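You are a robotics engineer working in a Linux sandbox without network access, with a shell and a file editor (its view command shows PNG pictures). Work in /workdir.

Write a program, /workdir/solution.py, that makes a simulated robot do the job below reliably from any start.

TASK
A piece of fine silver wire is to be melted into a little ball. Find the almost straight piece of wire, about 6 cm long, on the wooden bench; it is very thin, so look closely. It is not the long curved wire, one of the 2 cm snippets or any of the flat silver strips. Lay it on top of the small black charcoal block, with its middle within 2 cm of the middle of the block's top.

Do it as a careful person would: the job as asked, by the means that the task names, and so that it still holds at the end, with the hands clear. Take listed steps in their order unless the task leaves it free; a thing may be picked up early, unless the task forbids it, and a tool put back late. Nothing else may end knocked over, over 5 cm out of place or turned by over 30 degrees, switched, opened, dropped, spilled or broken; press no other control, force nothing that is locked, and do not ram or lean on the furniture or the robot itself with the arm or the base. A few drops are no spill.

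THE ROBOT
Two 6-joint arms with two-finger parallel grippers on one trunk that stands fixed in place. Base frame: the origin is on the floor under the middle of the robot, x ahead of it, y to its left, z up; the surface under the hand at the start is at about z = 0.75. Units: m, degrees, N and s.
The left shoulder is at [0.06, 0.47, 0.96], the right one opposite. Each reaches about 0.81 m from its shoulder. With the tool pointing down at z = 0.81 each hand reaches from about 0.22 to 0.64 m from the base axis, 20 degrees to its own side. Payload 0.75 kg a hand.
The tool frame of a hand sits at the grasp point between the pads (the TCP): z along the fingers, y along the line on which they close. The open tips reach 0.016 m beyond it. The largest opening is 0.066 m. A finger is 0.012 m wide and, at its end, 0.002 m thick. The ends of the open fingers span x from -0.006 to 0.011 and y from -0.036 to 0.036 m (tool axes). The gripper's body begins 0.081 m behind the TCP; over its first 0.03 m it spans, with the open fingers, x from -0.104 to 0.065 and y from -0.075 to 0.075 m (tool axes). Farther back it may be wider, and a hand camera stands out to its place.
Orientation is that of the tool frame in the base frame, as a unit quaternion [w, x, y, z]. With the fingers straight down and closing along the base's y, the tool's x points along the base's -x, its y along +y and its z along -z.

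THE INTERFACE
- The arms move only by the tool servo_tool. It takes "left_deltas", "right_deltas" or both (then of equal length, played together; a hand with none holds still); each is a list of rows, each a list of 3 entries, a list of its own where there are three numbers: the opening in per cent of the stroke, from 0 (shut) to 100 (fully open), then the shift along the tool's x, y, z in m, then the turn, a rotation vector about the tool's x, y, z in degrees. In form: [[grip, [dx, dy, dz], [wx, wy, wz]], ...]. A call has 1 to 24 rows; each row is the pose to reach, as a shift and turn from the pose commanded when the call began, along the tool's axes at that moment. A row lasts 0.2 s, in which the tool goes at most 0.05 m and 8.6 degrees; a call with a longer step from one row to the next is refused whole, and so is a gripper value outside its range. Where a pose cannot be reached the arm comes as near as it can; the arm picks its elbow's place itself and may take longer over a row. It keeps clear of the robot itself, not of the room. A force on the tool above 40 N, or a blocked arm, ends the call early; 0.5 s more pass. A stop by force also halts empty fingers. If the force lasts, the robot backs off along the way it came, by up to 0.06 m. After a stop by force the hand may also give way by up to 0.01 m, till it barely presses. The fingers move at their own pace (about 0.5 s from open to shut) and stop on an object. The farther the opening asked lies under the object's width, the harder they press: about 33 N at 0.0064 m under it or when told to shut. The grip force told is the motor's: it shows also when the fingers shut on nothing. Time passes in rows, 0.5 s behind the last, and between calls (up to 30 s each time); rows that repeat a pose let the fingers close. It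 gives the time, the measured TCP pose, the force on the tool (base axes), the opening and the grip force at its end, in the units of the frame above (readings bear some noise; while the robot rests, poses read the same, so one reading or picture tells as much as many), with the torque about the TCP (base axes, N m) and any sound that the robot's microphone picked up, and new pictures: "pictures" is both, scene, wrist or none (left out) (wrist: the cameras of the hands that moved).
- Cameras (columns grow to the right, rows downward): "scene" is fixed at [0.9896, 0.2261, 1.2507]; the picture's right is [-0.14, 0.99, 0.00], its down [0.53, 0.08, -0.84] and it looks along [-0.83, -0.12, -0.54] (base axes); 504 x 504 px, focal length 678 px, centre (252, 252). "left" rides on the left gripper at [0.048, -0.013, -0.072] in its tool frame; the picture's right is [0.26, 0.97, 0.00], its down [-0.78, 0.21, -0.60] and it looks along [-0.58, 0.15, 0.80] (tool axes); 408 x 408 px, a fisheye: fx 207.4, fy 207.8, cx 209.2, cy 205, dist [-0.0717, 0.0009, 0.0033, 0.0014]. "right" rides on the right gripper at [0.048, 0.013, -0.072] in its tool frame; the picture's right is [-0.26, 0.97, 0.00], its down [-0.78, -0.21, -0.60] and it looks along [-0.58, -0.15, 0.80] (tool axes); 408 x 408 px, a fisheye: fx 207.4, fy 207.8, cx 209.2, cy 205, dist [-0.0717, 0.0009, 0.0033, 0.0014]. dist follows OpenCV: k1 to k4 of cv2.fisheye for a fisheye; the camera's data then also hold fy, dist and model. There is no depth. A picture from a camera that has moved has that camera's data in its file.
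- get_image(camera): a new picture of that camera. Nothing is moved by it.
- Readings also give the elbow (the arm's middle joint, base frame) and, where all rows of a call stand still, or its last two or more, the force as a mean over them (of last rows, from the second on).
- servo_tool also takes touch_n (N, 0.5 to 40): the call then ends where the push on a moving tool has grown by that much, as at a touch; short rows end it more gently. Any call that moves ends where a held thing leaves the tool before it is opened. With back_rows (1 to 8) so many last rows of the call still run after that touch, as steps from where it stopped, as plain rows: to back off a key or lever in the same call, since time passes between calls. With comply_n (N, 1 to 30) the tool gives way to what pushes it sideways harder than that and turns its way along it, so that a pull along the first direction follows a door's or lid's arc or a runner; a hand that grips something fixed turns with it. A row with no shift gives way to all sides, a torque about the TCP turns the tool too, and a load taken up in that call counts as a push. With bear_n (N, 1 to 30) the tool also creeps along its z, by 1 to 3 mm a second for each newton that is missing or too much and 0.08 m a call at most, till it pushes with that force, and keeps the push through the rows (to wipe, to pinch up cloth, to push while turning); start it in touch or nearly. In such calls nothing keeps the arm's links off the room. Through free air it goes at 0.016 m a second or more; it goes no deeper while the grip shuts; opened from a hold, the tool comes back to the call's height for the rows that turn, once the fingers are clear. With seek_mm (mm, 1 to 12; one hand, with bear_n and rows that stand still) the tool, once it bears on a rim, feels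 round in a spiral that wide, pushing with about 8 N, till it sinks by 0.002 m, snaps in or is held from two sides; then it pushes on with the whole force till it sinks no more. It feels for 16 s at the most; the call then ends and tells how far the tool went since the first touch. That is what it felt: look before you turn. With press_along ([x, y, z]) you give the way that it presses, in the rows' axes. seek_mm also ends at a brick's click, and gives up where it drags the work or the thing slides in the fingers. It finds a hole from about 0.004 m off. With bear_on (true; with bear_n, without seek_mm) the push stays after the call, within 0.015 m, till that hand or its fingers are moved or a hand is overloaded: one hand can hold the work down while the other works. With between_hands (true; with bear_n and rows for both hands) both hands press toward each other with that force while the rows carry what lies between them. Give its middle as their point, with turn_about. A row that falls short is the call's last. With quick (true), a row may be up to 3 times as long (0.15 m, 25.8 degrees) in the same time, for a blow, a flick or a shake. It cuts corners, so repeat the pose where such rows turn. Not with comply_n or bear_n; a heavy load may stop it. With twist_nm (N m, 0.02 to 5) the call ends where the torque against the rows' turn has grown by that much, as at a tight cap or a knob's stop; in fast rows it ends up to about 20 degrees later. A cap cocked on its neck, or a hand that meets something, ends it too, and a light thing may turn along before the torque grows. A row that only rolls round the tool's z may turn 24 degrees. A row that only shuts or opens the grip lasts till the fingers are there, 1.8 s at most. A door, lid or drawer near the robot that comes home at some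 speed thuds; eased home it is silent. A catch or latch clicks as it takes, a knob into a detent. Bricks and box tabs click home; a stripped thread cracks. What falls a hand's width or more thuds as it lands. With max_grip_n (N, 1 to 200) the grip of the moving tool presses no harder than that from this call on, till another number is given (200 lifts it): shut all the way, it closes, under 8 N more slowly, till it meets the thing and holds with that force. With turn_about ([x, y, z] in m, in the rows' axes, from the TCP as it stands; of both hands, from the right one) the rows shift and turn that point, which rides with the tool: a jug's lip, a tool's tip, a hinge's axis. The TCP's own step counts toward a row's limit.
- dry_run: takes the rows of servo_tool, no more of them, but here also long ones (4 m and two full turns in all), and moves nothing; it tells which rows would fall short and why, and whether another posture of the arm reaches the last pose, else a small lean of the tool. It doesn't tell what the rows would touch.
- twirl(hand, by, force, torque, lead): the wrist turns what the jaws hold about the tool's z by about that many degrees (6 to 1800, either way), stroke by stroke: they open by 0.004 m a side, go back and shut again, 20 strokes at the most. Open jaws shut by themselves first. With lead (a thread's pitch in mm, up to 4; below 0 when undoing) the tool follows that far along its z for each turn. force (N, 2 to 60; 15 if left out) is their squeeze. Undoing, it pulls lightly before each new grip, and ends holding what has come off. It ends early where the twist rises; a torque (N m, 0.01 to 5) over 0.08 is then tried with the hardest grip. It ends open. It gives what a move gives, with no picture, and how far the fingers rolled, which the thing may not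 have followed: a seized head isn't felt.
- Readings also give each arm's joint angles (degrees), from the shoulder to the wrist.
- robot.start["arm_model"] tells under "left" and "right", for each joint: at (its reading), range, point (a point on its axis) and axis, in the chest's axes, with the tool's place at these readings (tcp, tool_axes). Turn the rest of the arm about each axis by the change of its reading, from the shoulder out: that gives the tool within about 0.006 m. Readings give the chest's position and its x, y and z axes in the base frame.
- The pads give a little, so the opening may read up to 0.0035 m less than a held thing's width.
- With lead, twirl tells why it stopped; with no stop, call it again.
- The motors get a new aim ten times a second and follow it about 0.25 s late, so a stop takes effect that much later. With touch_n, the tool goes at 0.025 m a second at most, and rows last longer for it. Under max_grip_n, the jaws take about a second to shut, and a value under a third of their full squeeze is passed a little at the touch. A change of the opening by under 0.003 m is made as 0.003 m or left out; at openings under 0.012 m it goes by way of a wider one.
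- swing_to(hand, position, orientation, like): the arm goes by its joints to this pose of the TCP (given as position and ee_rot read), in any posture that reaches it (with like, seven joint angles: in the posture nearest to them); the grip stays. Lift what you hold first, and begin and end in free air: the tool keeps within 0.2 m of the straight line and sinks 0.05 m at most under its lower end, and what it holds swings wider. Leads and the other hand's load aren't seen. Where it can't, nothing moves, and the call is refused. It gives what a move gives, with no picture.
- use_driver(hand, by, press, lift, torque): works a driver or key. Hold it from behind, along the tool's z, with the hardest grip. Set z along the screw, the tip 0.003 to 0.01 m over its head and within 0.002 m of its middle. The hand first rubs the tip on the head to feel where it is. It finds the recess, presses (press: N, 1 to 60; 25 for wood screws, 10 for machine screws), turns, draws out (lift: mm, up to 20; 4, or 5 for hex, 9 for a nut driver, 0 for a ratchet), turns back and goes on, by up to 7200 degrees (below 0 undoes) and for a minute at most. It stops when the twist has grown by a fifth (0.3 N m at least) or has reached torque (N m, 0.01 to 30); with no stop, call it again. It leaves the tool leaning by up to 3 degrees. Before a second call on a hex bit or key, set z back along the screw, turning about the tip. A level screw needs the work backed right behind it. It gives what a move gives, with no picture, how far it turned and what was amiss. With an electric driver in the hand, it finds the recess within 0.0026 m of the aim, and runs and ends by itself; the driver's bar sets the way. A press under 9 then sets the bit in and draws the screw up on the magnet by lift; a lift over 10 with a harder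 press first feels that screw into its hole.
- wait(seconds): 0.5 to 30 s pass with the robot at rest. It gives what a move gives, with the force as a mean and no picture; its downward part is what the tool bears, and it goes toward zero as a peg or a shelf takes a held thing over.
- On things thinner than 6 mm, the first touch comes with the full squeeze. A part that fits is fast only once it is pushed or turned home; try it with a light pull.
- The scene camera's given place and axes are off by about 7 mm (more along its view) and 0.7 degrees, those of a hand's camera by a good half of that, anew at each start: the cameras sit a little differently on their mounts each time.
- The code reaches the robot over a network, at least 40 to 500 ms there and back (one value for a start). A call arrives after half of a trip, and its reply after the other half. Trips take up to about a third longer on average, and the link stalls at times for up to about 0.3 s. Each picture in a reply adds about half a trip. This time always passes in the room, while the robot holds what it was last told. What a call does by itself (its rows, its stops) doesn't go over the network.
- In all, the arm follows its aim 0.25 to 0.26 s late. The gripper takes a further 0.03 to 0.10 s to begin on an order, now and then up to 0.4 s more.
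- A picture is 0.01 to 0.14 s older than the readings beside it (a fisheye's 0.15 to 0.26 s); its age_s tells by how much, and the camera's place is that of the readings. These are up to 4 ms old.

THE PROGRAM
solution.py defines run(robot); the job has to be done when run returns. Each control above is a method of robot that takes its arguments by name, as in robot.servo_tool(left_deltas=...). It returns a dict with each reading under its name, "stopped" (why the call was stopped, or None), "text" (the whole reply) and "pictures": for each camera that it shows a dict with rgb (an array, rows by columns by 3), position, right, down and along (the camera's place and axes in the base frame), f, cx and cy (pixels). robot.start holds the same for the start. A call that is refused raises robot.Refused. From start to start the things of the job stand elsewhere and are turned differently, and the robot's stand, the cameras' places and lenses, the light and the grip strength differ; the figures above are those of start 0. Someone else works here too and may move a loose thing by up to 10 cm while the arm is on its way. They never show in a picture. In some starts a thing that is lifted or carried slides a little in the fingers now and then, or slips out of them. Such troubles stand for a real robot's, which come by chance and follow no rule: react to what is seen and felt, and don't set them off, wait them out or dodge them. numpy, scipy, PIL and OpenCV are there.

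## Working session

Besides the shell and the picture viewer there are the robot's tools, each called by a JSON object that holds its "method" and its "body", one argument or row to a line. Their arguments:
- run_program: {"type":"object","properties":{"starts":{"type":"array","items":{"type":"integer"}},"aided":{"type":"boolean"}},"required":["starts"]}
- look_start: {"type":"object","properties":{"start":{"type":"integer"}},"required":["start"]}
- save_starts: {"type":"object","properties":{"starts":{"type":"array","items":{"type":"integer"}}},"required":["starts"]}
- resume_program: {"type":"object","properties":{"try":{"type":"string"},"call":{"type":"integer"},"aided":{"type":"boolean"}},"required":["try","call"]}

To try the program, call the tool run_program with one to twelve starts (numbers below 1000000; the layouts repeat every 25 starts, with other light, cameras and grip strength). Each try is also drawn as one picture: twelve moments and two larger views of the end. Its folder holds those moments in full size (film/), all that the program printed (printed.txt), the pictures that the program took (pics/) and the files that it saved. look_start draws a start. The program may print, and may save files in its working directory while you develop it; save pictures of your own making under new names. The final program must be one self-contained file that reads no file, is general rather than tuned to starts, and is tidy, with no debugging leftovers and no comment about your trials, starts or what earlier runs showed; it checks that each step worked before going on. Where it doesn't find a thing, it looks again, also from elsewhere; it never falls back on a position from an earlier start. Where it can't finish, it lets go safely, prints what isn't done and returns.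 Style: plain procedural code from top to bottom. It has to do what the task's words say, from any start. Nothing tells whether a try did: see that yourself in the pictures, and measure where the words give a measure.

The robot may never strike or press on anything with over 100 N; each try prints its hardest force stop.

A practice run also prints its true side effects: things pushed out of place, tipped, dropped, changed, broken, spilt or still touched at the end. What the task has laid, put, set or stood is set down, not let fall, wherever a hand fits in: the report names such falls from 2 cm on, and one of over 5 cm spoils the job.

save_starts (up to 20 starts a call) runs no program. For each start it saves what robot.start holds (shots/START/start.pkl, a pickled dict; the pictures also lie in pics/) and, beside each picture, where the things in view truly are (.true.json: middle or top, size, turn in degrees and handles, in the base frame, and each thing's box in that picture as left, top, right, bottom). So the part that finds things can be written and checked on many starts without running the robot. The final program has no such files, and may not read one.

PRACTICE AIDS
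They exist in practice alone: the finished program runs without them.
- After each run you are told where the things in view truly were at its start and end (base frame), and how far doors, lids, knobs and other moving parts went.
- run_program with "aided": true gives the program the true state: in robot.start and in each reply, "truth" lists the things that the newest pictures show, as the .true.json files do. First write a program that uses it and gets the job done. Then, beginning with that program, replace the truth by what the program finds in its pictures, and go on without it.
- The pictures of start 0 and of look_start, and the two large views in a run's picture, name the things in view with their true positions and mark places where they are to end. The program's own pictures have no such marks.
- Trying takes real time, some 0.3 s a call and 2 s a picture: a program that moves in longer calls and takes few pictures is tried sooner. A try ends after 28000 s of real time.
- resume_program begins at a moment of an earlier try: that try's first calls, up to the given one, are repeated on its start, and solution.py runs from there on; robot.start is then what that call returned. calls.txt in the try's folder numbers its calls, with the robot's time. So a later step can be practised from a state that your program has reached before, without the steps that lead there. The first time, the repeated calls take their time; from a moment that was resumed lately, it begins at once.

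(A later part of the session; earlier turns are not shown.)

```bash
cd /workdir; wc -l src/*.py; cat build.sh; cat src/head.py src/cam.py src/find.py
```

```text
  204 src/arm.py
  160 src/cam.py
   61 src/dev.py
   33 src/exp_grip.py
   20 src/exp_res.py
   20 src/exp_span.py
   25 src/exp_tilt.py
  229 src/find.py
   57 src/head.py
  406 src/job.py
  118 src/plan.py
   26 src/tail.py
 1359 total
cd /workdir
if [ "$1" = final ]; then cat src/head.py src/cam.py src/find.py src/arm.py src/plan.py src/job.py | grep -v '# dev$' > solution.py
else cat src/head.py src/cam.py src/find.py src/arm.py src/plan.py src/job.py src/tail.py > solution.py; fi
python3 -c "import solution"
"""Lays the short silver wire on the charcoal block.

The wire is too thin to be pinched off the bench. The left hand therefore slides it under its fingertips, round
the other things, until one end stands out over the bench's near edge, takes it by that end and lays it on the block.
"""
import cv2
import numpy as np
from scipy import ndimage, sparse
from scipy.optimize import least_squares
from scipy.sparse.csgraph import dijkstra
from scipy.spatial.transform import Rotation

BENCH_Z = 0.75
WIRE_LENGTH, WIRE_BOW = 0.058, 0.0024
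BLOCK = np.array([0.07, 0.034, 0.02])
UP = np.array([0.0, 0.0, 1.0])


class Stuck(Exception):
    """The job cannot go on."""


# ---------------------------------------------------------------- geometry

def turn(vector):
    return Rotation.from_rotvec(vector).as_matrix()


def rotation(matrix):
    return Rotation.from_matrix(matrix).as_rotvec()


def unit(heading):
    return np.array([np.cos(np.radians(heading)), np.sin(np.radians(heading)), 0.0])


def bearing(vector):
    return np.degrees(np.arctan2(vector[1], vector[0]))


def wrap(angle, period=360):
    return (angle + period / 2) % period - period / 2


def level(point, z=BENCH_Z):
    return np.array([point[0], point[1], z])


def blur(image, sigma):
    return cv2.GaussianBlur(image, (0, 0), sigma)


def disc(radius):
    return cv2.getStructuringElement(cv2.MORPH_ELLIPSE, (2 * radius + 1, 2 * radius + 1))


MAP = np.dstack(np.meshgrid(np.arange(200, 750) / 1000, np.arange(-250, 420) / 1000, [BENCH_Z], indexing='ij'))


# ---------------------------------------------------------------- cameras

def make_view(picture):
    """A picture with its camera, its log colours (brightness, red-blue, green) and the pixels that show wood."""
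    axes = Rotation.from_matrix(np.array([picture['right'], picture['down'], picture['along']], float).T).as_matrix()
    view = dict(rgb=np.asarray(picture['rgb']), at=np.array(picture['position'], float), axes=axes,
                f=np.array([picture['f'], picture.get('fy', picture['f'])]),
                c=np.array([picture['cx'], picture['cy']]) - 0.5,
                dist=np.array(picture['dist']) if picture.get('model') == 'fisheye' else None)
    view['told'] = view['at']
    logs = np.log(blur(view['rgb'].astype(np.float32), 0.8) + 4)
    view['colour'] = np.dstack([logs.mean(2), logs[..., 0] - logs[..., 2], logs[..., 1] - logs[..., ::2].mean(2)])
    places = MAP[70:380:4, 170:490:4]
    off_centre = np.linalg.norm(project(view, places) - view['c'], axis=2)
    middle = sample(view, view['colour'], places)[off_centre < max(view['c'][1] - 5, np.percentile(off_centre, 1))]
    view['colour'] -= np.median(middle[middle[:, 0] > np.percentile(middle[:, 0], 90) - 0.7], 0)
    view['light'] = np.log(view['rgb'].astype(np.float32).mean(2) + 6)
    view['plain'] = (np.abs(view['colour']) < [0.9, 0.3, 0.1]).all(2).astype(np.float32)
    view['clear'] = np.pad(np.ones(np.array(logs.shape[:2]) - 4, np.float32), 2)
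    view['wood'] = (np.abs(view['colour']) < [0.5, 0.3, 0.08]).all(2).astype(np.float32)
    return view


def project(view, points):
    local = (points - view['at']) @ view['axes']
    radius = np.hypot(local[..., 0], local[..., 1]) + 1e-9
    angle = np.arctan2(radius, local[..., 2])
    if view['dist'] is None:
        spread = np.tan(np.minimum(angle, 1.4))
    else:
        spread = angle * np.polyval(np.r_[view['dist'][::-1], 1], np.minimum(angle, 1.6) ** 2)
    return local[..., :2] * (spread / radius)[..., None] * view['f'] + view['c']


def sample(view, image, points, mode=cv2.INTER_LINEAR):
    pixels = project(view, points).astype(np.float32)
    return cv2.remap(image, pixels[..., 0], pixels[..., 1], mode)


def pixel_size(view, points):
    """How much of the bench one pixel covers there."""
    offset = points - view['at']
    return (offset ** 2).sum(-1) / np.abs(offset[..., 2]) / view['f'][0]


def wood_grain(view):
    """The wood's grain as seen from above, and where the view shows it."""
    seen = sample(view, cv2.erode(view['wood'], disc(2)), MAP) > 0.99
    seen = (seen & (pixel_size(view, MAP) < 0.0035)).astype(np.float32)
    light = sample(view, view['colour'][..., 0], MAP)

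    def smooth(image, sigma):
        return blur(image * seen, sigma) / (blur(seen, sigma) + 1e-4)

    grain = smooth(light, 1) - smooth(light, 5)
    return np.clip(grain / np.sqrt(smooth(grain ** 2, 8) + 1e-5), -2, 2) * seen, seen


def match_grain(view, reference, reach):
    """Patches of the view's grain: where they seem to be, where the reference has them, and how sharply."""
    grain, seen = wood_grain(view)
    half = 24 if reach > 8 else 16
    wide, matches = half + reach, []
    for i in range(wide, grain.shape[0] - wide, 16):
        for j in range(wide, grain.shape[1] - wide, 16):
            box = np.s_[i - half:i + half + 1, j - half:j + half + 1]
            if seen[box].mean() < 0.6 or reference[1][box].mean() < 0.5:
                continue
            fit = cv2.matchTemplate(reference[0][i - wide:i + wide + 1, j - wide:j + wide + 1], grain[box], cv2.TM_CCORR)
            fit /= np.sqrt((grain[box] ** 2).sum() * grain[box].size * 0.8)
            a, b = np.unravel_index(fit.argmax(), fit.shape)
            if fit[a, b] < 0.3 or min(a, b) == 0 or max(a, b) == 2 * reach:
                continue
            before, after = np.array([fit[a - 1, b], fit[a, b - 1]]), np.array([fit[a + 1, b], fit[a, b + 1]])
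            peak = 2 * fit[a, b] - before - after + 1e-6
            shift = np.array([a, b]) - reach + (after - before) / 2 / peak
            matches.append(np.r_[MAP[i, j], MAP[i, j, :2] + shift / 1000, np.sqrt(peak) * fit[a, b]])
    return np.array(matches)


def register(view, reference, reaches):
    """Corrects the camera's pose till its picture of the grain fits the reference; None if it does not fit."""
    view, at, axes, change = dict(view), view['at'], view['axes'], np.zeros(6)
    for reach in reaches:
        matches = match_grain(view, reference, reach)
        if len(matches) < 8:
            return None
        local = (matches[:, :3] - view['at']) @ view['axes']
        weight = matches[:, 5:] / np.median(matches[:, 5:])

        def misses(x):
            rays, eye = local @ (turn(x[3:]) @ axes).T, at + x[:3]
            return eye[:2] + rays[:, :2] * ((BENCH_Z - eye[2]) / rays[:, 2:]) - matches[:, 3:5]

        for scale in (reach * 0.0004, reach * 0.0002, max(reach * 0.0001, 0.0005)):
            change = least_squares(lambda x: np.r_[(misses(x) * weight).ravel() / scale, x[:3] / 0.015, x[3:] / 0.08],
                                   change, loss='cauchy', x_scale=[0.01] * 3 + [0.05] * 3).x
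        view['at'], view['axes'] = at + change[:3], turn(change[3:]) @ axes
    agree = np.linalg.norm(misses(change), axis=1) < 0.0015
    view['agree'] = (int(agree.sum()), len(agree))  # dev
    return view if agree.sum() >= 8 and agree.mean() > 0.5 else None


def true_up(scene, views):
    """Corrects the scene camera's tilt, which distorts the map, by fitting it together with the hand's views."""
    grain = wood_grain(scene)
    matches = [match_grain(view, grain, 4) for view in views]

    def moved(view, change):
        return dict(view, at=view['at'] + change[:3], axes=turn(change[3:]) @ view['axes'])

    def seems(points, view, change):
        rays, eye = (points - view['at']) @ turn(change[3:]).T, view['at'] + change[:3]
        return eye[:2] + rays[:, :2] * ((BENCH_Z - eye[2]) / rays[:, 2:])

    def misses(x):
        first, *changes = x.reshape(-1, 6)
        parts = [first[:3] / 0.006, first[3:] / 0.01]
        for view, match, change in zip(views, matches, changes):
            miss = seems(match[:, :3], view, change) - seems(np.c_[match[:, 3:5], match[:, 2]], scene, first)
            scale = 0.0005 * (1 + change[2] / (view['at'][2] - BENCH_Z))
            parts += [(miss * match[:, 5:]).ravel() / np.median(match[:, 5]) / scale, (view['at'] + change[:3] - view['told']) / 0.02]
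        return np.concatenate(parts)

    fit = least_squares(misses, np.zeros(6 * len(views) + 6), loss='soft_l1', x_scale=0.01).x.reshape(-1, 6)
    return [moved(view, change) for view, change in zip([scene] + views, fit)]


def find_fingertips(view):
    """The middle between the open fingers' ends, from their corners in a view that is given in tool axes."""
    light = view['rgb'].astype(np.float32).mean(2)
    places, corners = np.array([[0, -0.033, 0], [0, 0.033, 0]]), []
    for place, edges in zip(places, ((171, 93), (116, 30.5))):
        guess = project(view, place + [0.009, 0, 0.015])
        spots = np.dstack(np.meshgrid(*[np.arange(-22, 22.1, 0.5) + middle for middle in guess]))

        def shade(offset):
            return cv2.remap(light, (spots + offset[:2]).astype(np.float32), None, cv2.INTER_LINEAR)

        score = 1
        for edge, outward in zip(edges, (90, -90)):
            along, across = unit(edge), unit(edge + outward)
            score *= np.maximum(sum(shade(along * t + across) - shade(along * t - across) for t in range(2, 14)), 0)
        corners.append(spots[np.unravel_index(score.argmax(), score.shape)])
    fit = least_squares(lambda x: (project(view, places + x) - corners).ravel(), [0.009, 0, 0.015], x_scale=0.001)
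    return fit.x - [0.005, 0, 0], np.abs(fit.fun).max()


def clear_of_fingers(view, tip, axes, gap):
    """The pixels of a hand camera's picture that show neither its fingers nor its black rim."""
    clear = np.zeros(view['rgb'].shape[:2], np.float32)
    cv2.circle(clear, tuple(view['c'].round().astype(int).tolist()), 209, 1, -1)
    for side, edges in ((-1, (163 + gap * 190, 135, 91 + gap * 200)), (1, (98 - gap * 150, 60, 28 - gap * 60))):
        corner = project(view, tip + axes @ [0.005, side * gap / 2, 0]) + [-2 * side, -5]
        wedge = [corner] + [corner + 900 * unit(edge)[:2] for edge in edges]
        cv2.fillPoly(clear, [np.round(wedge).astype(np.int32)], 0)
    clear[:2] = clear[-2:] = clear[:, :2] = clear[:, -2:] = 0
    return clear


# ---------------------------------------------------------------- what is on the bench

def shown(view, points):
    return sample(view, view['clear'], points) > 0.99


def median(image, size):
    """A median filter for values between 0 and 1."""
    return blur(cv2.medianBlur(np.clip(image * 255, 0, 255).astype(np.uint8), size).astype(np.float32), 1.5) / 255


def solid(mask, radius):
    mask = cv2.morphologyEx(mask.astype(np.uint8), cv2.MORPH_CLOSE, disc(3))
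    return cv2.morphologyEx(mask, cv2.MORPH_OPEN, disc(radius))


def find_bulky(views):
    """The cells of the map where most views show no wood: thick things, and what lies beyond the bench."""
    weights = [shown(view, MAP) / pixel_size(view, MAP) for view in views]
    wood = sum(weight * sample(view, view['wood'], MAP) for view, weight in zip(views, weights))
    return solid(wood <= 0.3 * sum(weights), 2) > 0


def find_shiny(views):
    """How clearly each cell shows metal: it stands out from the wood and, unlike the grain, differs between views."""
    details, weights = [], []
    for view in views:
        light = sample(view, view['light'], MAP, cv2.INTER_CUBIC) / 5.6
        covered = cv2.dilate(solid(sample(view, view['wood'], MAP) < 0.5, 8), disc(4))
        size = pixel_size(view, MAP)
        details.append(np.clip((light - median(light, 15)) * 5.6, -0.4, 0.4))
        weights.append((shown(view, MAP) & (size < 0.0028) & (covered == 0)) / (size * 1000) ** 2)
    weights = np.array(weights) / np.maximum(sum(weights), 1e-6)
    power = (weights * np.square(details)).sum(0)
    change = np.sqrt(np.maximum(power - (weights * details).sum(0) ** 2, 0))
    return sum(share * sign / np.maximum(median(sign * 4, 41) / 4, floor)
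               for share, sign, floor in ((0.6, change, 0.01), (0.4, np.sqrt(power), 0.025))).astype(np.float32)


def find_small(shiny):
    """The cells under small and thin things: 1 where they show clearly, less where it may be grain."""
    groups, count = ndimage.label(blur(np.minimum(shiny, 6), 0.8) > 2.5, np.ones((3, 3)))
    mass = ndimage.sum_labels(np.clip(shiny - 2.5, 0, 3), groups, np.arange(count + 1))
    return np.where(groups > 0, np.interp(mass[groups], [10, 45], [0, 1]), 0)


def patch(middle, heading, along, across):
    """Points about the middle: columns run along the heading, rows to its left."""
    return middle + np.asarray(along)[None, :, None] * unit(heading) + np.asarray(across)[:, None, None] * unit(heading + 90)


def read_map(image, points):
    cells = ((points - MAP[0, 0]) * 1000).astype(np.float32)
    return cv2.remap(image.astype(np.float32), cells[..., 1], cells[..., 0], cv2.INTER_LINEAR)


def footprint(views, looks, heights, unseen):
    """How much each cell has a look at all these heights, as under an upright thing."""
    total, weights = 1e-3 * unseen, 1e-3
    for view in views:
        layers, image = [MAP + height * UP for height in heights], looks(view['colour']).astype(np.float32)
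        weight = np.min([shown(view, layer) for layer in layers], 0) / (pixel_size(view, MAP) * 1000) ** 2
        total, weights = total + weight * np.min([sample(view, image, layer) for layer in layers], 0), weights + weight
    return (total / weights).astype(np.float32)


def dark_grey(colour):
    return np.clip(-colour[..., 0] / 0.8, 0, 0.5) + np.clip(-colour[..., 1] / 0.2, -0.3, 0.5)


def teal(colour):
    return (colour[..., 1] < -0.7) & (colour[..., 2] > 0.15)


def find_block(views):
    """The dark grey oblong of the block's size, with bench on at least three sides: its middle, heading and score."""
    grey = footprint(views, dark_grey, (0.002, 0.01, 0.018), 0.4)
    top = footprint(views, lambda colour: colour[..., 0], (BLOCK[2],), 0)
    mottled = np.clip(np.abs(blur(top, 1) - median((top + 3) / 4, 15) * 4 + 3) / 0.1, 0, 1) * (grey > 0.4)
    offsets = np.dstack(np.mgrid[-50:51, -50:51]) / 1000
    best = dict(score=-1)
    for heading in range(-90, 90, 5):
        along, across = offsets @ unit(heading)[:2], offsets @ unit(heading + 90)[:2]

        def mean(left, right, low, high, image=grey):
            inside = (along > left) & (along < right) & (across > low) & (across < high)
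            return cv2.filter2D(image, -1, inside / inside.sum())

        a, b = BLOCK[:2] / 2
        sides = np.sort([mean(a, a + 0.009, -b, b), mean(-a - 0.009, -a, -b, b),
                         mean(-a, a, b, b + 0.009), mean(-a, a, -b - 0.009, -b)], 0)
        score = mean(-a, a, -b, b) - 0.6 * sides.mean(0) - 0.4 * sides[2]
        score *= 0.5 + mean(0.006 - a, a - 0.006, 0.006 - b, b - 0.006, mottled)
        cell = np.unravel_index(score.argmax(), score.shape)
        if score[cell] > best['score']:
            best = dict(at=MAP[cell], heading=heading, score=float(score[cell]))
    return best


def top_of(block, margin=0):
    """A millimetre patch on the block's top."""
    along, across = (np.arange(-half - margin, half + margin + 1) / 1000 for half in (31, 13))
    return patch(block['at'] + BLOCK[2] * UP, block['heading'], along, across)


def mottling(view, points):
    return blur(sample(view, view['colour'][..., 0], points), 1.2)


def recognise_block(view, block):
    """The block with its place corrected, if its mottled top shows within 8 mm of where it stood; else None."""
    points = top_of(block, 8)
    light, seen, best = mottling(view, points), shown(view, points), (0, None)
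    for i, j in np.ndindex(17, 17):
        box = np.s_[i:i + 27, j:j + 63]
        if seen[box].mean() > 0.3:
            best = max(best, (np.corrcoef(light[box][seen[box]], block['top'][seen[box]])[0, 1], (i + 13, j + 31)))
    note('  block seen %.2f' % best[0], best[1] and mm(level(points[best[1]]) - block['at']))  # dev
    return dict(block, at=level(points[best[1]])) if best[0] > 0.65 else None


def find_torch(views):
    """Where the blowtorch stands, by its teal tank; None if it is not seen."""
    tank = blur(footprint(views, teal, (0.024, 0.092), 0), 8)
    return MAP[np.unravel_index(tank.argmax(), tank.shape)] if tank.max() > 0.05 else None


def find_edge(views):
    """The bench's near edge as a point on it and the heading that leads in over the bench."""
    points = []
    for view in views:
        light, wood = sample(view, view['light'], MAP[:200]), sample(view, view['wood'], MAP[:200]) > 0.5
        seen = shown(view, MAP[:200]) & (pixel_size(view, MAP[:200]) < 0.002)
        for j in range(150, 500, 4):
            i = np.argmax(np.convolve(wood[:, j], np.ones(25), 'valid') > 23)
            if i >= 8 and seen[i - 8:i + 8, j].all():
                points.append(MAP[i - 4 + np.gradient(light[:, j])[i - 4:i + 4].argmax(), j])
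    if len(points) < 20:
        raise Stuck("the bench's edge was not found")
    x, y, _ = np.array(points).T
    fit = least_squares(lambda line: line[0] + line[1] * y - x, [np.median(x), 0], loss='cauchy', f_scale=0.001).x
    return dict(at=level([fit[0], 0]), heading=-np.degrees(np.arctan(fit[1])))


def arc(wire, along):
    """Points of the wire, so far along it from its middle."""
    along = np.asarray(along, float)[..., None]
    bow = wire['side'] * WIRE_BOW * (2 * along / WIRE_LENGTH) ** 2
    return wire['at'] + along * unit(wire['heading']) + bow * unit(wire['heading'] + 90)


def thin_lines(view, points, bare):
    """How much each point of a half-millimetre patch looks like a thin line along its rows, and where it is seen.

    Only wood counts as a ground for the line, except in the bare cells of the map.
    """
    light = sample(view, view['light'], points, cv2.INTER_CUBIC)
    ground = np.maximum(sample(view, view['plain'], points), read_map(bare, points))
    seen = cv2.erode(ground * sample(view, view['clear'], points), np.ones((1, 3))) > 0.9
    middle = points[len(points) // 2, points.shape[1] // 2]
    near = int(np.clip(round(3400 * np.linalg.norm(view['at'] - middle) / view['f'][0]), 3, 5))
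    sides = [np.roll(cv2.blur(light, (7, 1)), shift, 0) for shift in (near, -near, near + 3, -near - 3)]
    darkest = np.minimum(np.minimum(*sides[:2]), np.minimum(*sides[2:]) + 0.04)
    lightest = np.maximum(np.maximum(*sides[:2]), np.maximum(*sides[2:]) - 0.04)
    line = cv2.dilate(np.maximum(np.maximum(darkest - light, light - lightest), 0), np.ones((2, 5)))
    noise = sum(np.roll(cv2.blur(line, (3, 7)), shift, 0) for shift in (7, -7)) / 2
    line = np.minimum(line / np.maximum(4 * noise, 0.2), 1)
    return line, np.roll(seen, near + 3, 0) & np.roll(seen, -near - 3, 0)


def runs_on(lines, wire, step):
    """How strongly a line goes on past the ends of this arc, straight or round a bend, as on the long wire."""
    along, across = np.arange(0.003, 0.016, step), np.arange(-10, 11) * step
    ends = [max(lines(patch(arc(wire, end * WIRE_LENGTH / 2), wire['heading'] + 90 - 90 * end + bend, along, across))[8:13].mean(1).max()
                for bend in range(-50, 51, 10)) for end in (1, -1)]
    return 0.6 * max(min(ends) - 0.3, 0) + 0.2 * max(max(ends) - 0.3, 0)


def find_wires(lines, middle, reach, headings, step):
    """Arcs of the short wire's length and bow that have a line on them but none beside or beyond them, best first."""
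    found, span = [], np.arange(-reach - 0.042, reach + 0.042, step)
    for heading in headings:
        points = patch(middle, heading, span, span)
        line = cv2.blur(lines(points), (round(0.005 / step), 1))
        near = np.linalg.norm(points - middle, axis=2) < reach
        for side in (1, -1):
            def part(along):
                across = side * WIRE_BOW * (2 * along / WIRE_LENGTH) ** 2
                return np.roll(line, (-round(across / step), -round(along / step)), (0, 1))

            quarters = [sum(part((k + i - 5.5) * WIRE_LENGTH / 12) for i in range(3)) / 3 for k in (0, 3, 6, 9)]
            on = 0.6 * np.mean(quarters, 0) + 0.4 * np.min(quarters, 0)
            beside = np.mean([np.roll(on, round(shift / step), 0) for shift in (-0.0045, -0.003, 0.003, 0.0045)], 0)
            beyond = cv2.dilate(np.maximum(*[part(end * 0.0335) + part(end * 0.0385) for end in (1, -1)]) / 2, np.ones((3, 1)))
            score = np.where(near, on - beside - 0.5 * np.maximum(beyond - beside, 0), -1)
            for _ in range(3):
                i, j = np.unravel_index(score.argmax(), score.shape)
                found.append(dict(at=points[i, j].copy(), heading=heading, side=side, score=float(score[i, j])))
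                score[np.ix_(np.abs(span - span[i]) < 0.004, np.abs(span - span[j]) < 0.03)] = -1
    wires = []
    for wire in sorted(found, key=lambda wire: -wire['score']):
        taken = [arc(other, np.linspace(-0.04, 0.04, 41)) for other in wires]
        if len(wires) < 12 and all(np.linalg.norm(points - wire['at'], axis=1).min() > 0.003 for points in taken):
            wires.append(dict(wire, score=wire['score'] - runs_on(lines, wire, step)))
    return sorted(wires, key=lambda wire: -wire['score'])


def along_arc(lines, wire, along):
    """The strength of the line at these places along the arc, less that of a doubtful one."""
    points = arc(wire, along) + np.arange(-20, 21)[:, None, None] * 0.0005 * unit(wire['heading'] + 90)
    return lines(points, 0.45)[19:22].max(0) - 0.45


def fit_ends(lines, wire):
    """Shifts the wire along its arc to where the line begins and ends."""
    along = np.arange(-84, 85) * 0.0005
    gain = np.convolve(along_arc(lines, wire, along), np.abs(along) <= WIRE_LENGTH / 2, 'same')
    shift = np.average(along, weights=np.exp(3 * (gain - gain.max())))
    bend = np.degrees(8 * wire['side'] * WIRE_BOW * shift / WIRE_LENGTH ** 2)
    return dict(wire, at=arc(wire, shift), heading=wire['heading'] + bend)


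def shiny_lines(shiny, points):
    """The same for a millimetre patch of the map."""
    metal = np.minimum(read_map(shiny, points), 8)
    sides = np.maximum(*[np.roll(cv2.blur(metal, (5, 1)), shift, 0) for shift in (2, -2)])
    return cv2.dilate(np.clip((metal - sides - 0.4) / (0.6 + 0.35 * sides), 0, 1), np.ones((1, 3)))
```

```bash
cd /workdir; cat src/arm.py src/plan.py
```

```text
# ---------------------------------------------------------------- the left arm

JOINTS = [0, 1, 3, 4, 5, 6]
DEAD_BAND = np.array([0.3, 2.4, 0.7, 0.5, 0.7, 0.5])
SHOULDER = np.eye(6)[1]
PRESS = 6
arm = {}


def read_pose(reply, hand='left'):
    w, x, y, z = reply[hand + '_ee_rot']
    return np.array(reply[hand + '_position'], float), Rotation.from_quat([x, y, z, w]).as_matrix()


def tool_axes(heading, lean=0.0, toward=None):
    """Fingers down, closing across the heading; a lean points them toward the heading or another bearing."""
    tilt = turn(-np.radians(lean) * unit((heading if toward is None else toward) + 90))
    return tilt @ turn([0, 0, np.radians(heading)]) @ np.diag([-1.0, 1.0, -1.0])


def forward(angles):
    """Tool position, tool axes and Jacobian (per degree) at these joint angles."""
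    model = arm['model']
    axes, origin, links = np.eye(3), np.zeros(3), []
    for joint, angle in zip(JOINTS, angles):
        axis = np.array(model['axis'][joint]) / np.linalg.norm(model['axis'][joint])
        point = np.array(model['point'][joint])
        links.append((axes @ axis, axes @ point + origin))
        bend = turn(axis * np.radians(angle - model['at'][joint]))
        origin = origin + axes @ (point - bend @ point)
        axes = axes @ bend
    tcp = axes @ np.array(model['tcp']) + origin
    jacobian = np.radians([np.r_[np.cross(axis, tcp - point), axis] for axis, point in links]).T
    return tcp + arm['chest'], axes @ Rotation.from_matrix(np.array(model['tool_axes']).T).as_matrix(), jacobian


def inverse(position, axes, angles):
    angles = np.array(angles, float)
    for _ in range(25):
        at, turned, jacobian = forward(angles)
        step = np.linalg.solve(jacobian, np.r_[position - at, rotation(axes @ turned.T)])
        angles += step * min(1, 20 / (np.abs(step).max() + 1e-9))
        if np.abs(step).max() < 1e-4:
            break
    return angles


def joints():
    return inverse(*read_pose(arm['reply']), np.array(arm['reply']['left_joint angles'])[JOINTS])


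def command_joints():
    return inverse(*arm['command'], joints())


def tip_pose():
    """Where the middle of the fingertips truly is, and the tool's true axes."""
    position, axes = read_pose(arm['reply'])
    return position + axes @ arm['tip'] + arm['shift'], arm['twist'] @ axes


def shoulder_place():
    return arm['chest'] + arm['model']['point'][1]


def wrist_place(tip, axes):
    """Where the wrist has to be for this pose of the fingertips, from the shoulder."""
    return tip - arm['shift'] - arm['twist'].T @ axes @ (arm['tip'] + [0, 0, 0.2]) - shoulder_place()


def joints_for(tip, axes):
    wrist, axes = wrist_place(tip, axes), arm['twist'].T @ axes
    wrist *= min(1, 0.602 / np.linalg.norm(wrist))
    guess = [-bearing(wrist), 30, 95, 0, 55, wrap(bearing(-axes[:, 0]) - bearing(wrist))]
    return inverse(shoulder_place() + wrist + 0.2 * axes[:, 2], axes, guess)


def play(robot, poses, **options):
    """Sends (grip, position, axes) rows, and keeps track of the pose that is commanded."""
    for first in range(0, len(poses), 24):
        position, axes = arm['command']
        part = poses[first:first + 24]
        rows = [[grip, list(axes.T @ (at - position)), list(np.degrees(rotation(axes.T @ turned)))]
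                for grip, at, turned in part]
        arm['reply'] = robot.servo_tool(left_deltas=rows, **options)
        arm['command'], arm['grip'] = part[-1][1:], part[-1][0]
        if arm['reply']['stopped']:
            arm['command'] = read_pose(arm['reply'])
            return False
    return True


def move_joints(robot, angles, grip, step=0.03, hold=1, ahead=0, **options):
    """Moves the command to these joint angles; a first row takes it ahead by the joints' play."""
    start = command_joints() + ahead
    (position, axes, _), (at, turned, _) = forward(start), forward(angles)
    count = int(np.ceil(max(np.linalg.norm(at - position) / step, np.linalg.norm(rotation(turned @ axes.T)) / 0.11, 1)))
    shares = np.minimum(np.arange(int(np.abs(ahead).max() < 0.5), count + hold + 1) / count, 1)
    return play(robot, [(grip,) + forward(start + (angles - start) * share)[:2] for share in shares], **options)


def steer(robot, goal, grip, **options):
    """One move to these joint angles, with each joint's sag and friction allowed for."""
    before = joints()
    way = np.sign(goal - before)
    moving = np.abs(goal - before) > [0.06, 0.12, 0.12, 0.18, 0.18, 0.36]
    command = command_joints()
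    angles = np.where(moving, goal + arm['sag'] + way * DEAD_BAND / 2, command)
    ahead = moving * np.clip(angles - command - (goal - before), -DEAD_BAND, DEAD_BAND)
    free = move_joints(robot, angles, grip, ahead=ahead, **options)
    if free:
        arm['sag'] += np.where(moving, np.clip(0.75 * (goal - joints()), -1.5, 1.5), 0)
    return free


def go(robot, tip, axes, grip, **options):
    return steer(robot, joints_for(tip, axes), grip, **options)


def settle(robot, goal, grip, within=0.0012, **options):
    """Repeats the move till the fingertips are there, but not against something that holds them up."""
    (position, axes, _), sag, heights = forward(goal), arm['sag'].copy(), []
    for _ in range(6):
        free = steer(robot, goal, grip, **options)
        at, turned = read_pose(arm['reply'])
        miss = np.abs((at - position) * [1, 1, 0.6]).max()
        heights.append(at[2] - position[2])
        if not free or (len(heights) > 2 and min(heights[-3:]) > 0.002 and np.ptp(heights[-3:]) < 0.001):
            arm['sag'] = sag
            return False
        if miss < within and np.abs(rotation(turned @ axes.T)).max() < 8 * within:
            break
    return miss < 3 * within


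def pressing(force):
    return dict(bear_n=force, press_along=list(arm['command'][1].T @ [0, 0, -1.0]))


def touch_down(robot, tip, axes, grip):
    """Lands the fingertips there: the last millimetres by the shoulder alone, which keeps them from drifting."""
    goal = joints_for(tip, axes)
    if not settle(robot, goal - 0.7 * SHOULDER, grip, step=0.008):
        return False
    angles = command_joints()
    angles[1] = goal[1] + arm['sag'][1] + DEAD_BAND[1] / 2 + 0.8
    if not move_joints(robot, angles, grip, step=0.005):
        return False
    return play(robot, [(grip,) + arm['command']] * 4, **pressing(PRESS)) and tip_pose()[0][2] < BENCH_Z + 0.005


def drag_lead(way):
    """How far the command must run ahead of fingertips that slide this way: shift and turn."""
    outward = unit(bearing(tip_pose()[0] - shoulder_place()))
    sideways = np.cross([0, 0, 1], outward)
    inward = (1 - np.clip(way @ outward / 0.3, -1, 1)) / 2
    return np.r_[-0.008 * inward * outward + 0.009 * (way @ sideways) * sideways,
                 np.radians(1.3 * inward * sideways + 0.55 * (way @ sideways) * outward)]


def slide_command(robot, change, count, **options):
    position, axes = arm['command']
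    tip = position + axes @ arm['tip']
    poses = []
    for share in np.r_[np.arange(1, count + 1) / count, 1]:
        turned = turn(change[3:] * share) @ axes
        poses.append((arm['grip'], tip + change[:3] * share - turned @ arm['tip'], turned))
    return play(robot, poses, **options)


def drag(robot, path):
    """Slides the pressing fingertips through the (tip, axes) poses of the path."""
    lead, last = np.zeros(6), tip_pose()
    for tip, axes in path:
        at, turned = tip_pose()
        ahead = np.r_[(tip - last[0]) * [1, 1, 0], rotation(axes @ last[1].T)]
        behind = np.r_[(last[0] - at) * [1, 1, 0], rotation(last[1] @ turned.T)]
        way = ahead[:3] + behind[:3]
        wanted = drag_lead(way / max(np.linalg.norm(way), 0.003))
        change = ahead + 0.6 * behind + wanted - lead
        count = int(np.ceil(max(np.linalg.norm(change[:3]) / 0.003, np.linalg.norm(change[3:]) / 0.04, 1)))
        if not slide_command(robot, change, count, **pressing(PRESS)):
            return False
        lead, last = wanted, (tip, axes)
    return True


def slack():
    """How the command differs from the measured pose: shift of the fingertips over the bench, and turn."""
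    (position, axes), (at, turned) = arm['command'], read_pose(arm['reply'])
    return np.r_[(position + axes @ arm['tip'] - at - turned @ arm['tip']) * [1, 1, 0], rotation(axes @ turned.T)]


def lift_off(robot, rest):
    """Takes the pull off the fingertips, then raises them by the shoulder alone, so that nothing is dragged."""
    slide_command(robot, rest - slack(), 2, **pressing(3))
    arm['command'] = np.r_[arm['command'][0][:2], read_pose(arm['reply'])[0][2]], arm['command'][1]
    free = move_joints(robot, command_joints() - 4 * SHOULDER, arm['grip'], step=0.008)
    angles = command_joints()
    lag = joints()[1] + arm['sag'][1] - DEAD_BAND[1] / 2 - angles[1]
    arm['command'] = arm['command'][0] + [0, 0, lag * forward(angles)[2][2, 1]], arm['command'][1]
    return free


# ---------------------------------------------------------------- where the hand and the wire may go

SPAN = 0.017
BODY = np.array([[x, side * y, -height] for side in (1, -1) for height in (0.096, 0.14) for x, y in
                 ((-0.11, 0.055), (-0.11, 0), (-0.07, 0.06), (-0.06, 0), (-0.035, 0.075), (0, 0.075), (0, 0),
                  (0.035, 0.075), (0.068, 0.035), (0.068, 0))] + [[0.06, -0.013, -0.08]])
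FINGERS = np.array([[x * height, y * (0.017 + height * 0.55), -height] for x in (-0.4, 0.4) for y in (-1, 0, 1)
                    for height in (0, 0.03, 0.06)])
PLACES = MAP[20:460:3, 100:580:3]
HEADINGS = np.arange(-90, 90, 7.5)
bench = {}


def clearance(tip, axes):
    """How far the hand stays from the torch, wherever its nozzle points, and above the other tall things."""
    points = tip + np.r_[BODY, FINGERS] @ axes.T
    room = 0.05
    if 'tall' in bench:
        body = points[None, :len(BODY)]
        room = np.where(read_map(bench['tall'], body) > 0.5, body[..., 2] - BENCH_Z - 0.075, room).min()
        near = np.abs(in_block(bench['block'], points)) < BLOCK[:2] / 2 + 0.006
        room = np.where(near.all(1), points[:, 2] - BENCH_Z - BLOCK[2] + 0.002, room).min()
    if bench.get('torch') is not None:
        out, height = np.linalg.norm((points - bench['torch'])[:, :2], axis=1), points[:, 2] - BENCH_Z
        for beyond in (np.c_[out - 0.028, height - 0.155], np.c_[out - 0.068, np.abs(height - 0.125) - 0.012]):
            room = min(room, (np.linalg.norm(np.maximum(beyond, 0), axis=1) + np.minimum(beyond.max(1), 0)).min())
    return room


def strain(tip, axes):
    """How awkward a pose is: stretched out, close to something, or with the wrist rolled near its stop."""
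    wrist = wrist_place(tip, axes)
    reach, roll = np.linalg.norm(wrist), abs(wrap(bearing(-axes[:, 0]) - bearing(wrist)))
    return (40 * max(reach - 0.565, 0) + 400 * max(reach - 0.597, 0) + 100 * max(0.02 - clearance(tip, axes), 0)
            + max(roll - 140, 0) / 10 + max(roll - 168, 0))


def depth(points):
    """How far in from the bench's near edge."""
    return (points - bench['edge']['at']) @ unit(bench['edge']['heading'])


def stretch(points):
    return np.linalg.norm((points - shoulder_place() - arm['shift'])[..., :2], axis=-1)


def must_lean(points):
    """Where the hand cannot stand upright, for want of reach or for the torch."""
    far = stretch(points) > 0.588
    return far if bench['torch'] is None else far | (np.linalg.norm(points - bench['torch'], axis=-1) < 0.15)


def in_block(block, points):
    """How far from the block's middle, along it and across it."""
    return (points - block['at']) @ np.array([unit(block['heading']), unit(block['heading'] + 90)]).T


def beside_block(block, margin):
    return (np.abs(in_block(block, MAP)) < BLOCK[:2] / 2 + margin).all(2)


def beside_wire(wire, margin):
    cells = np.ones(MAP.shape[:2], np.uint8)
    line = (arc(wire, np.linspace(-WIRE_LENGTH / 2, WIRE_LENGTH / 2, 9)) - MAP[0, 0])[:, 1::-1] * 1000
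    cv2.polylines(cells, [line.round().astype(np.int32)], False, 0)
    return ndimage.distance_transform_edt(cells) < margin * 1000


def nearness(cells):
    gap = ndimage.distance_transform_edt(~cells) if cells.any() else np.full(cells.shape, 99.0)
    return 8 * cells + np.exp(-gap / 2) + 0.02 * np.exp(-gap / 8)


def plan_routes():
    """For each place and heading of the wire, the next one on the safest way to the edge, where it lies square."""
    things, thick = bench['things'], cv2.dilate(bench['thick'].astype(np.uint8), disc(7)) > 0
    for_wire = np.maximum(nearness(things > 0.7), 0.05 * nearness(things > 0.2))
    for_fingers = np.maximum(2 * for_wire, nearness(thick))
    offsets = np.dstack(np.mgrid[-32:33, -32:33]) / 1000
    inside, leaning, cost = depth(PLACES), must_lean(PLACES), []
    for heading in HEADINGS:
        along, across = np.abs(offsets @ unit(heading)[:2]), np.abs(offsets @ unit(heading + 90)[:2])
        wire, fingers = (along < WIRE_LENGTH / 2) & (across < 0.0015), (np.abs(along - SPAN - 0.001) < 0.0015) & (across < 0.006)
        risk = cv2.filter2D(for_wire, -1, wire / 3) + cv2.filter2D(for_fingers, -1, fingers / 3)
        cost.append(1 + 3 * np.maximum(read_map(risk, PLACES), 0))
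    cost = np.array(cost) + np.interp(stretch(PLACES), [0.56, 0.59, 0.68, 0.72], [0, 3, 8, 200])
    cost += np.interp(inside, [0.015, 0.027], [300, 0])
    nodes = np.arange(cost.size).reshape(cost.shape)
    links = [(nodes, np.roll(nodes, 1, 0), 6 * (cost + np.roll(cost, 1, 0)) + 1e5 * leaning)]
    rows, columns = inside.shape
    for i, j in ((1, 0), (0, 1), (1, 1), (1, -1), (2, 1), (2, -1), (1, 2), (1, -2)):
        here = np.s_[..., :rows - i, max(-j, 0):columns - max(j, 0)]
        there = np.s_[..., i:, max(j, 0):columns - max(-j, 0)]
        sideways = np.sin(np.radians(bearing((i, j)) - HEADINGS))[:, None, None] ** 2
        links.append((nodes[here], nodes[there], 3 * np.hypot(i, j) * (cost[here] + cost[there] + 40 * sideways * leaning[here])))
    starts, ends, lengths = [np.concatenate([link[k].ravel() for link in links]) for k in range(3)]
    square = np.abs(HEADINGS - bench['edge']['heading'])[:, None, None] < 4
    goals = square & (np.abs(inside - 0.03) < 0.0016) & (np.abs(stretch(PLACES) - 0.46) < 0.1) & (cost < 4)
    if not goals.any():
        raise Stuck("there is no free place at the bench's edge")
    graph = sparse.csr_matrix((lengths, (starts, ends)), shape=(cost.size, cost.size))
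    bench['next'] = dijkstra(graph, directed=False, indices=nodes[goals], return_predecessors=True, min_only=True)[1]
    bench['cost'] = cost


def route_from(wire):
    """The planned way of the wire as rows of x, y, heading and cost."""
    cell = np.clip(np.round((wire['at'] - PLACES[0, 0])[:2] / 0.003), 0, np.array(PLACES.shape[:2]) - 1).astype(int)
    node = np.ravel_multi_index((round((wire['heading'] + 90) / 7.5) % len(HEADINGS), *cell), bench['cost'].shape)
    route, heading = [], wire['heading']
    while node >= 0:
        k, i, j = np.unravel_index(node, bench['cost'].shape)
        heading += wrap(HEADINGS[k] - heading, 180)
        route.append([*PLACES[i, j, :2], heading, bench['cost'][k, i, j]])
        node = bench['next'][node]
    return ndimage.uniform_filter1d(np.array(route + route[-1:] * 2), 5, axis=0, mode='nearest')
```

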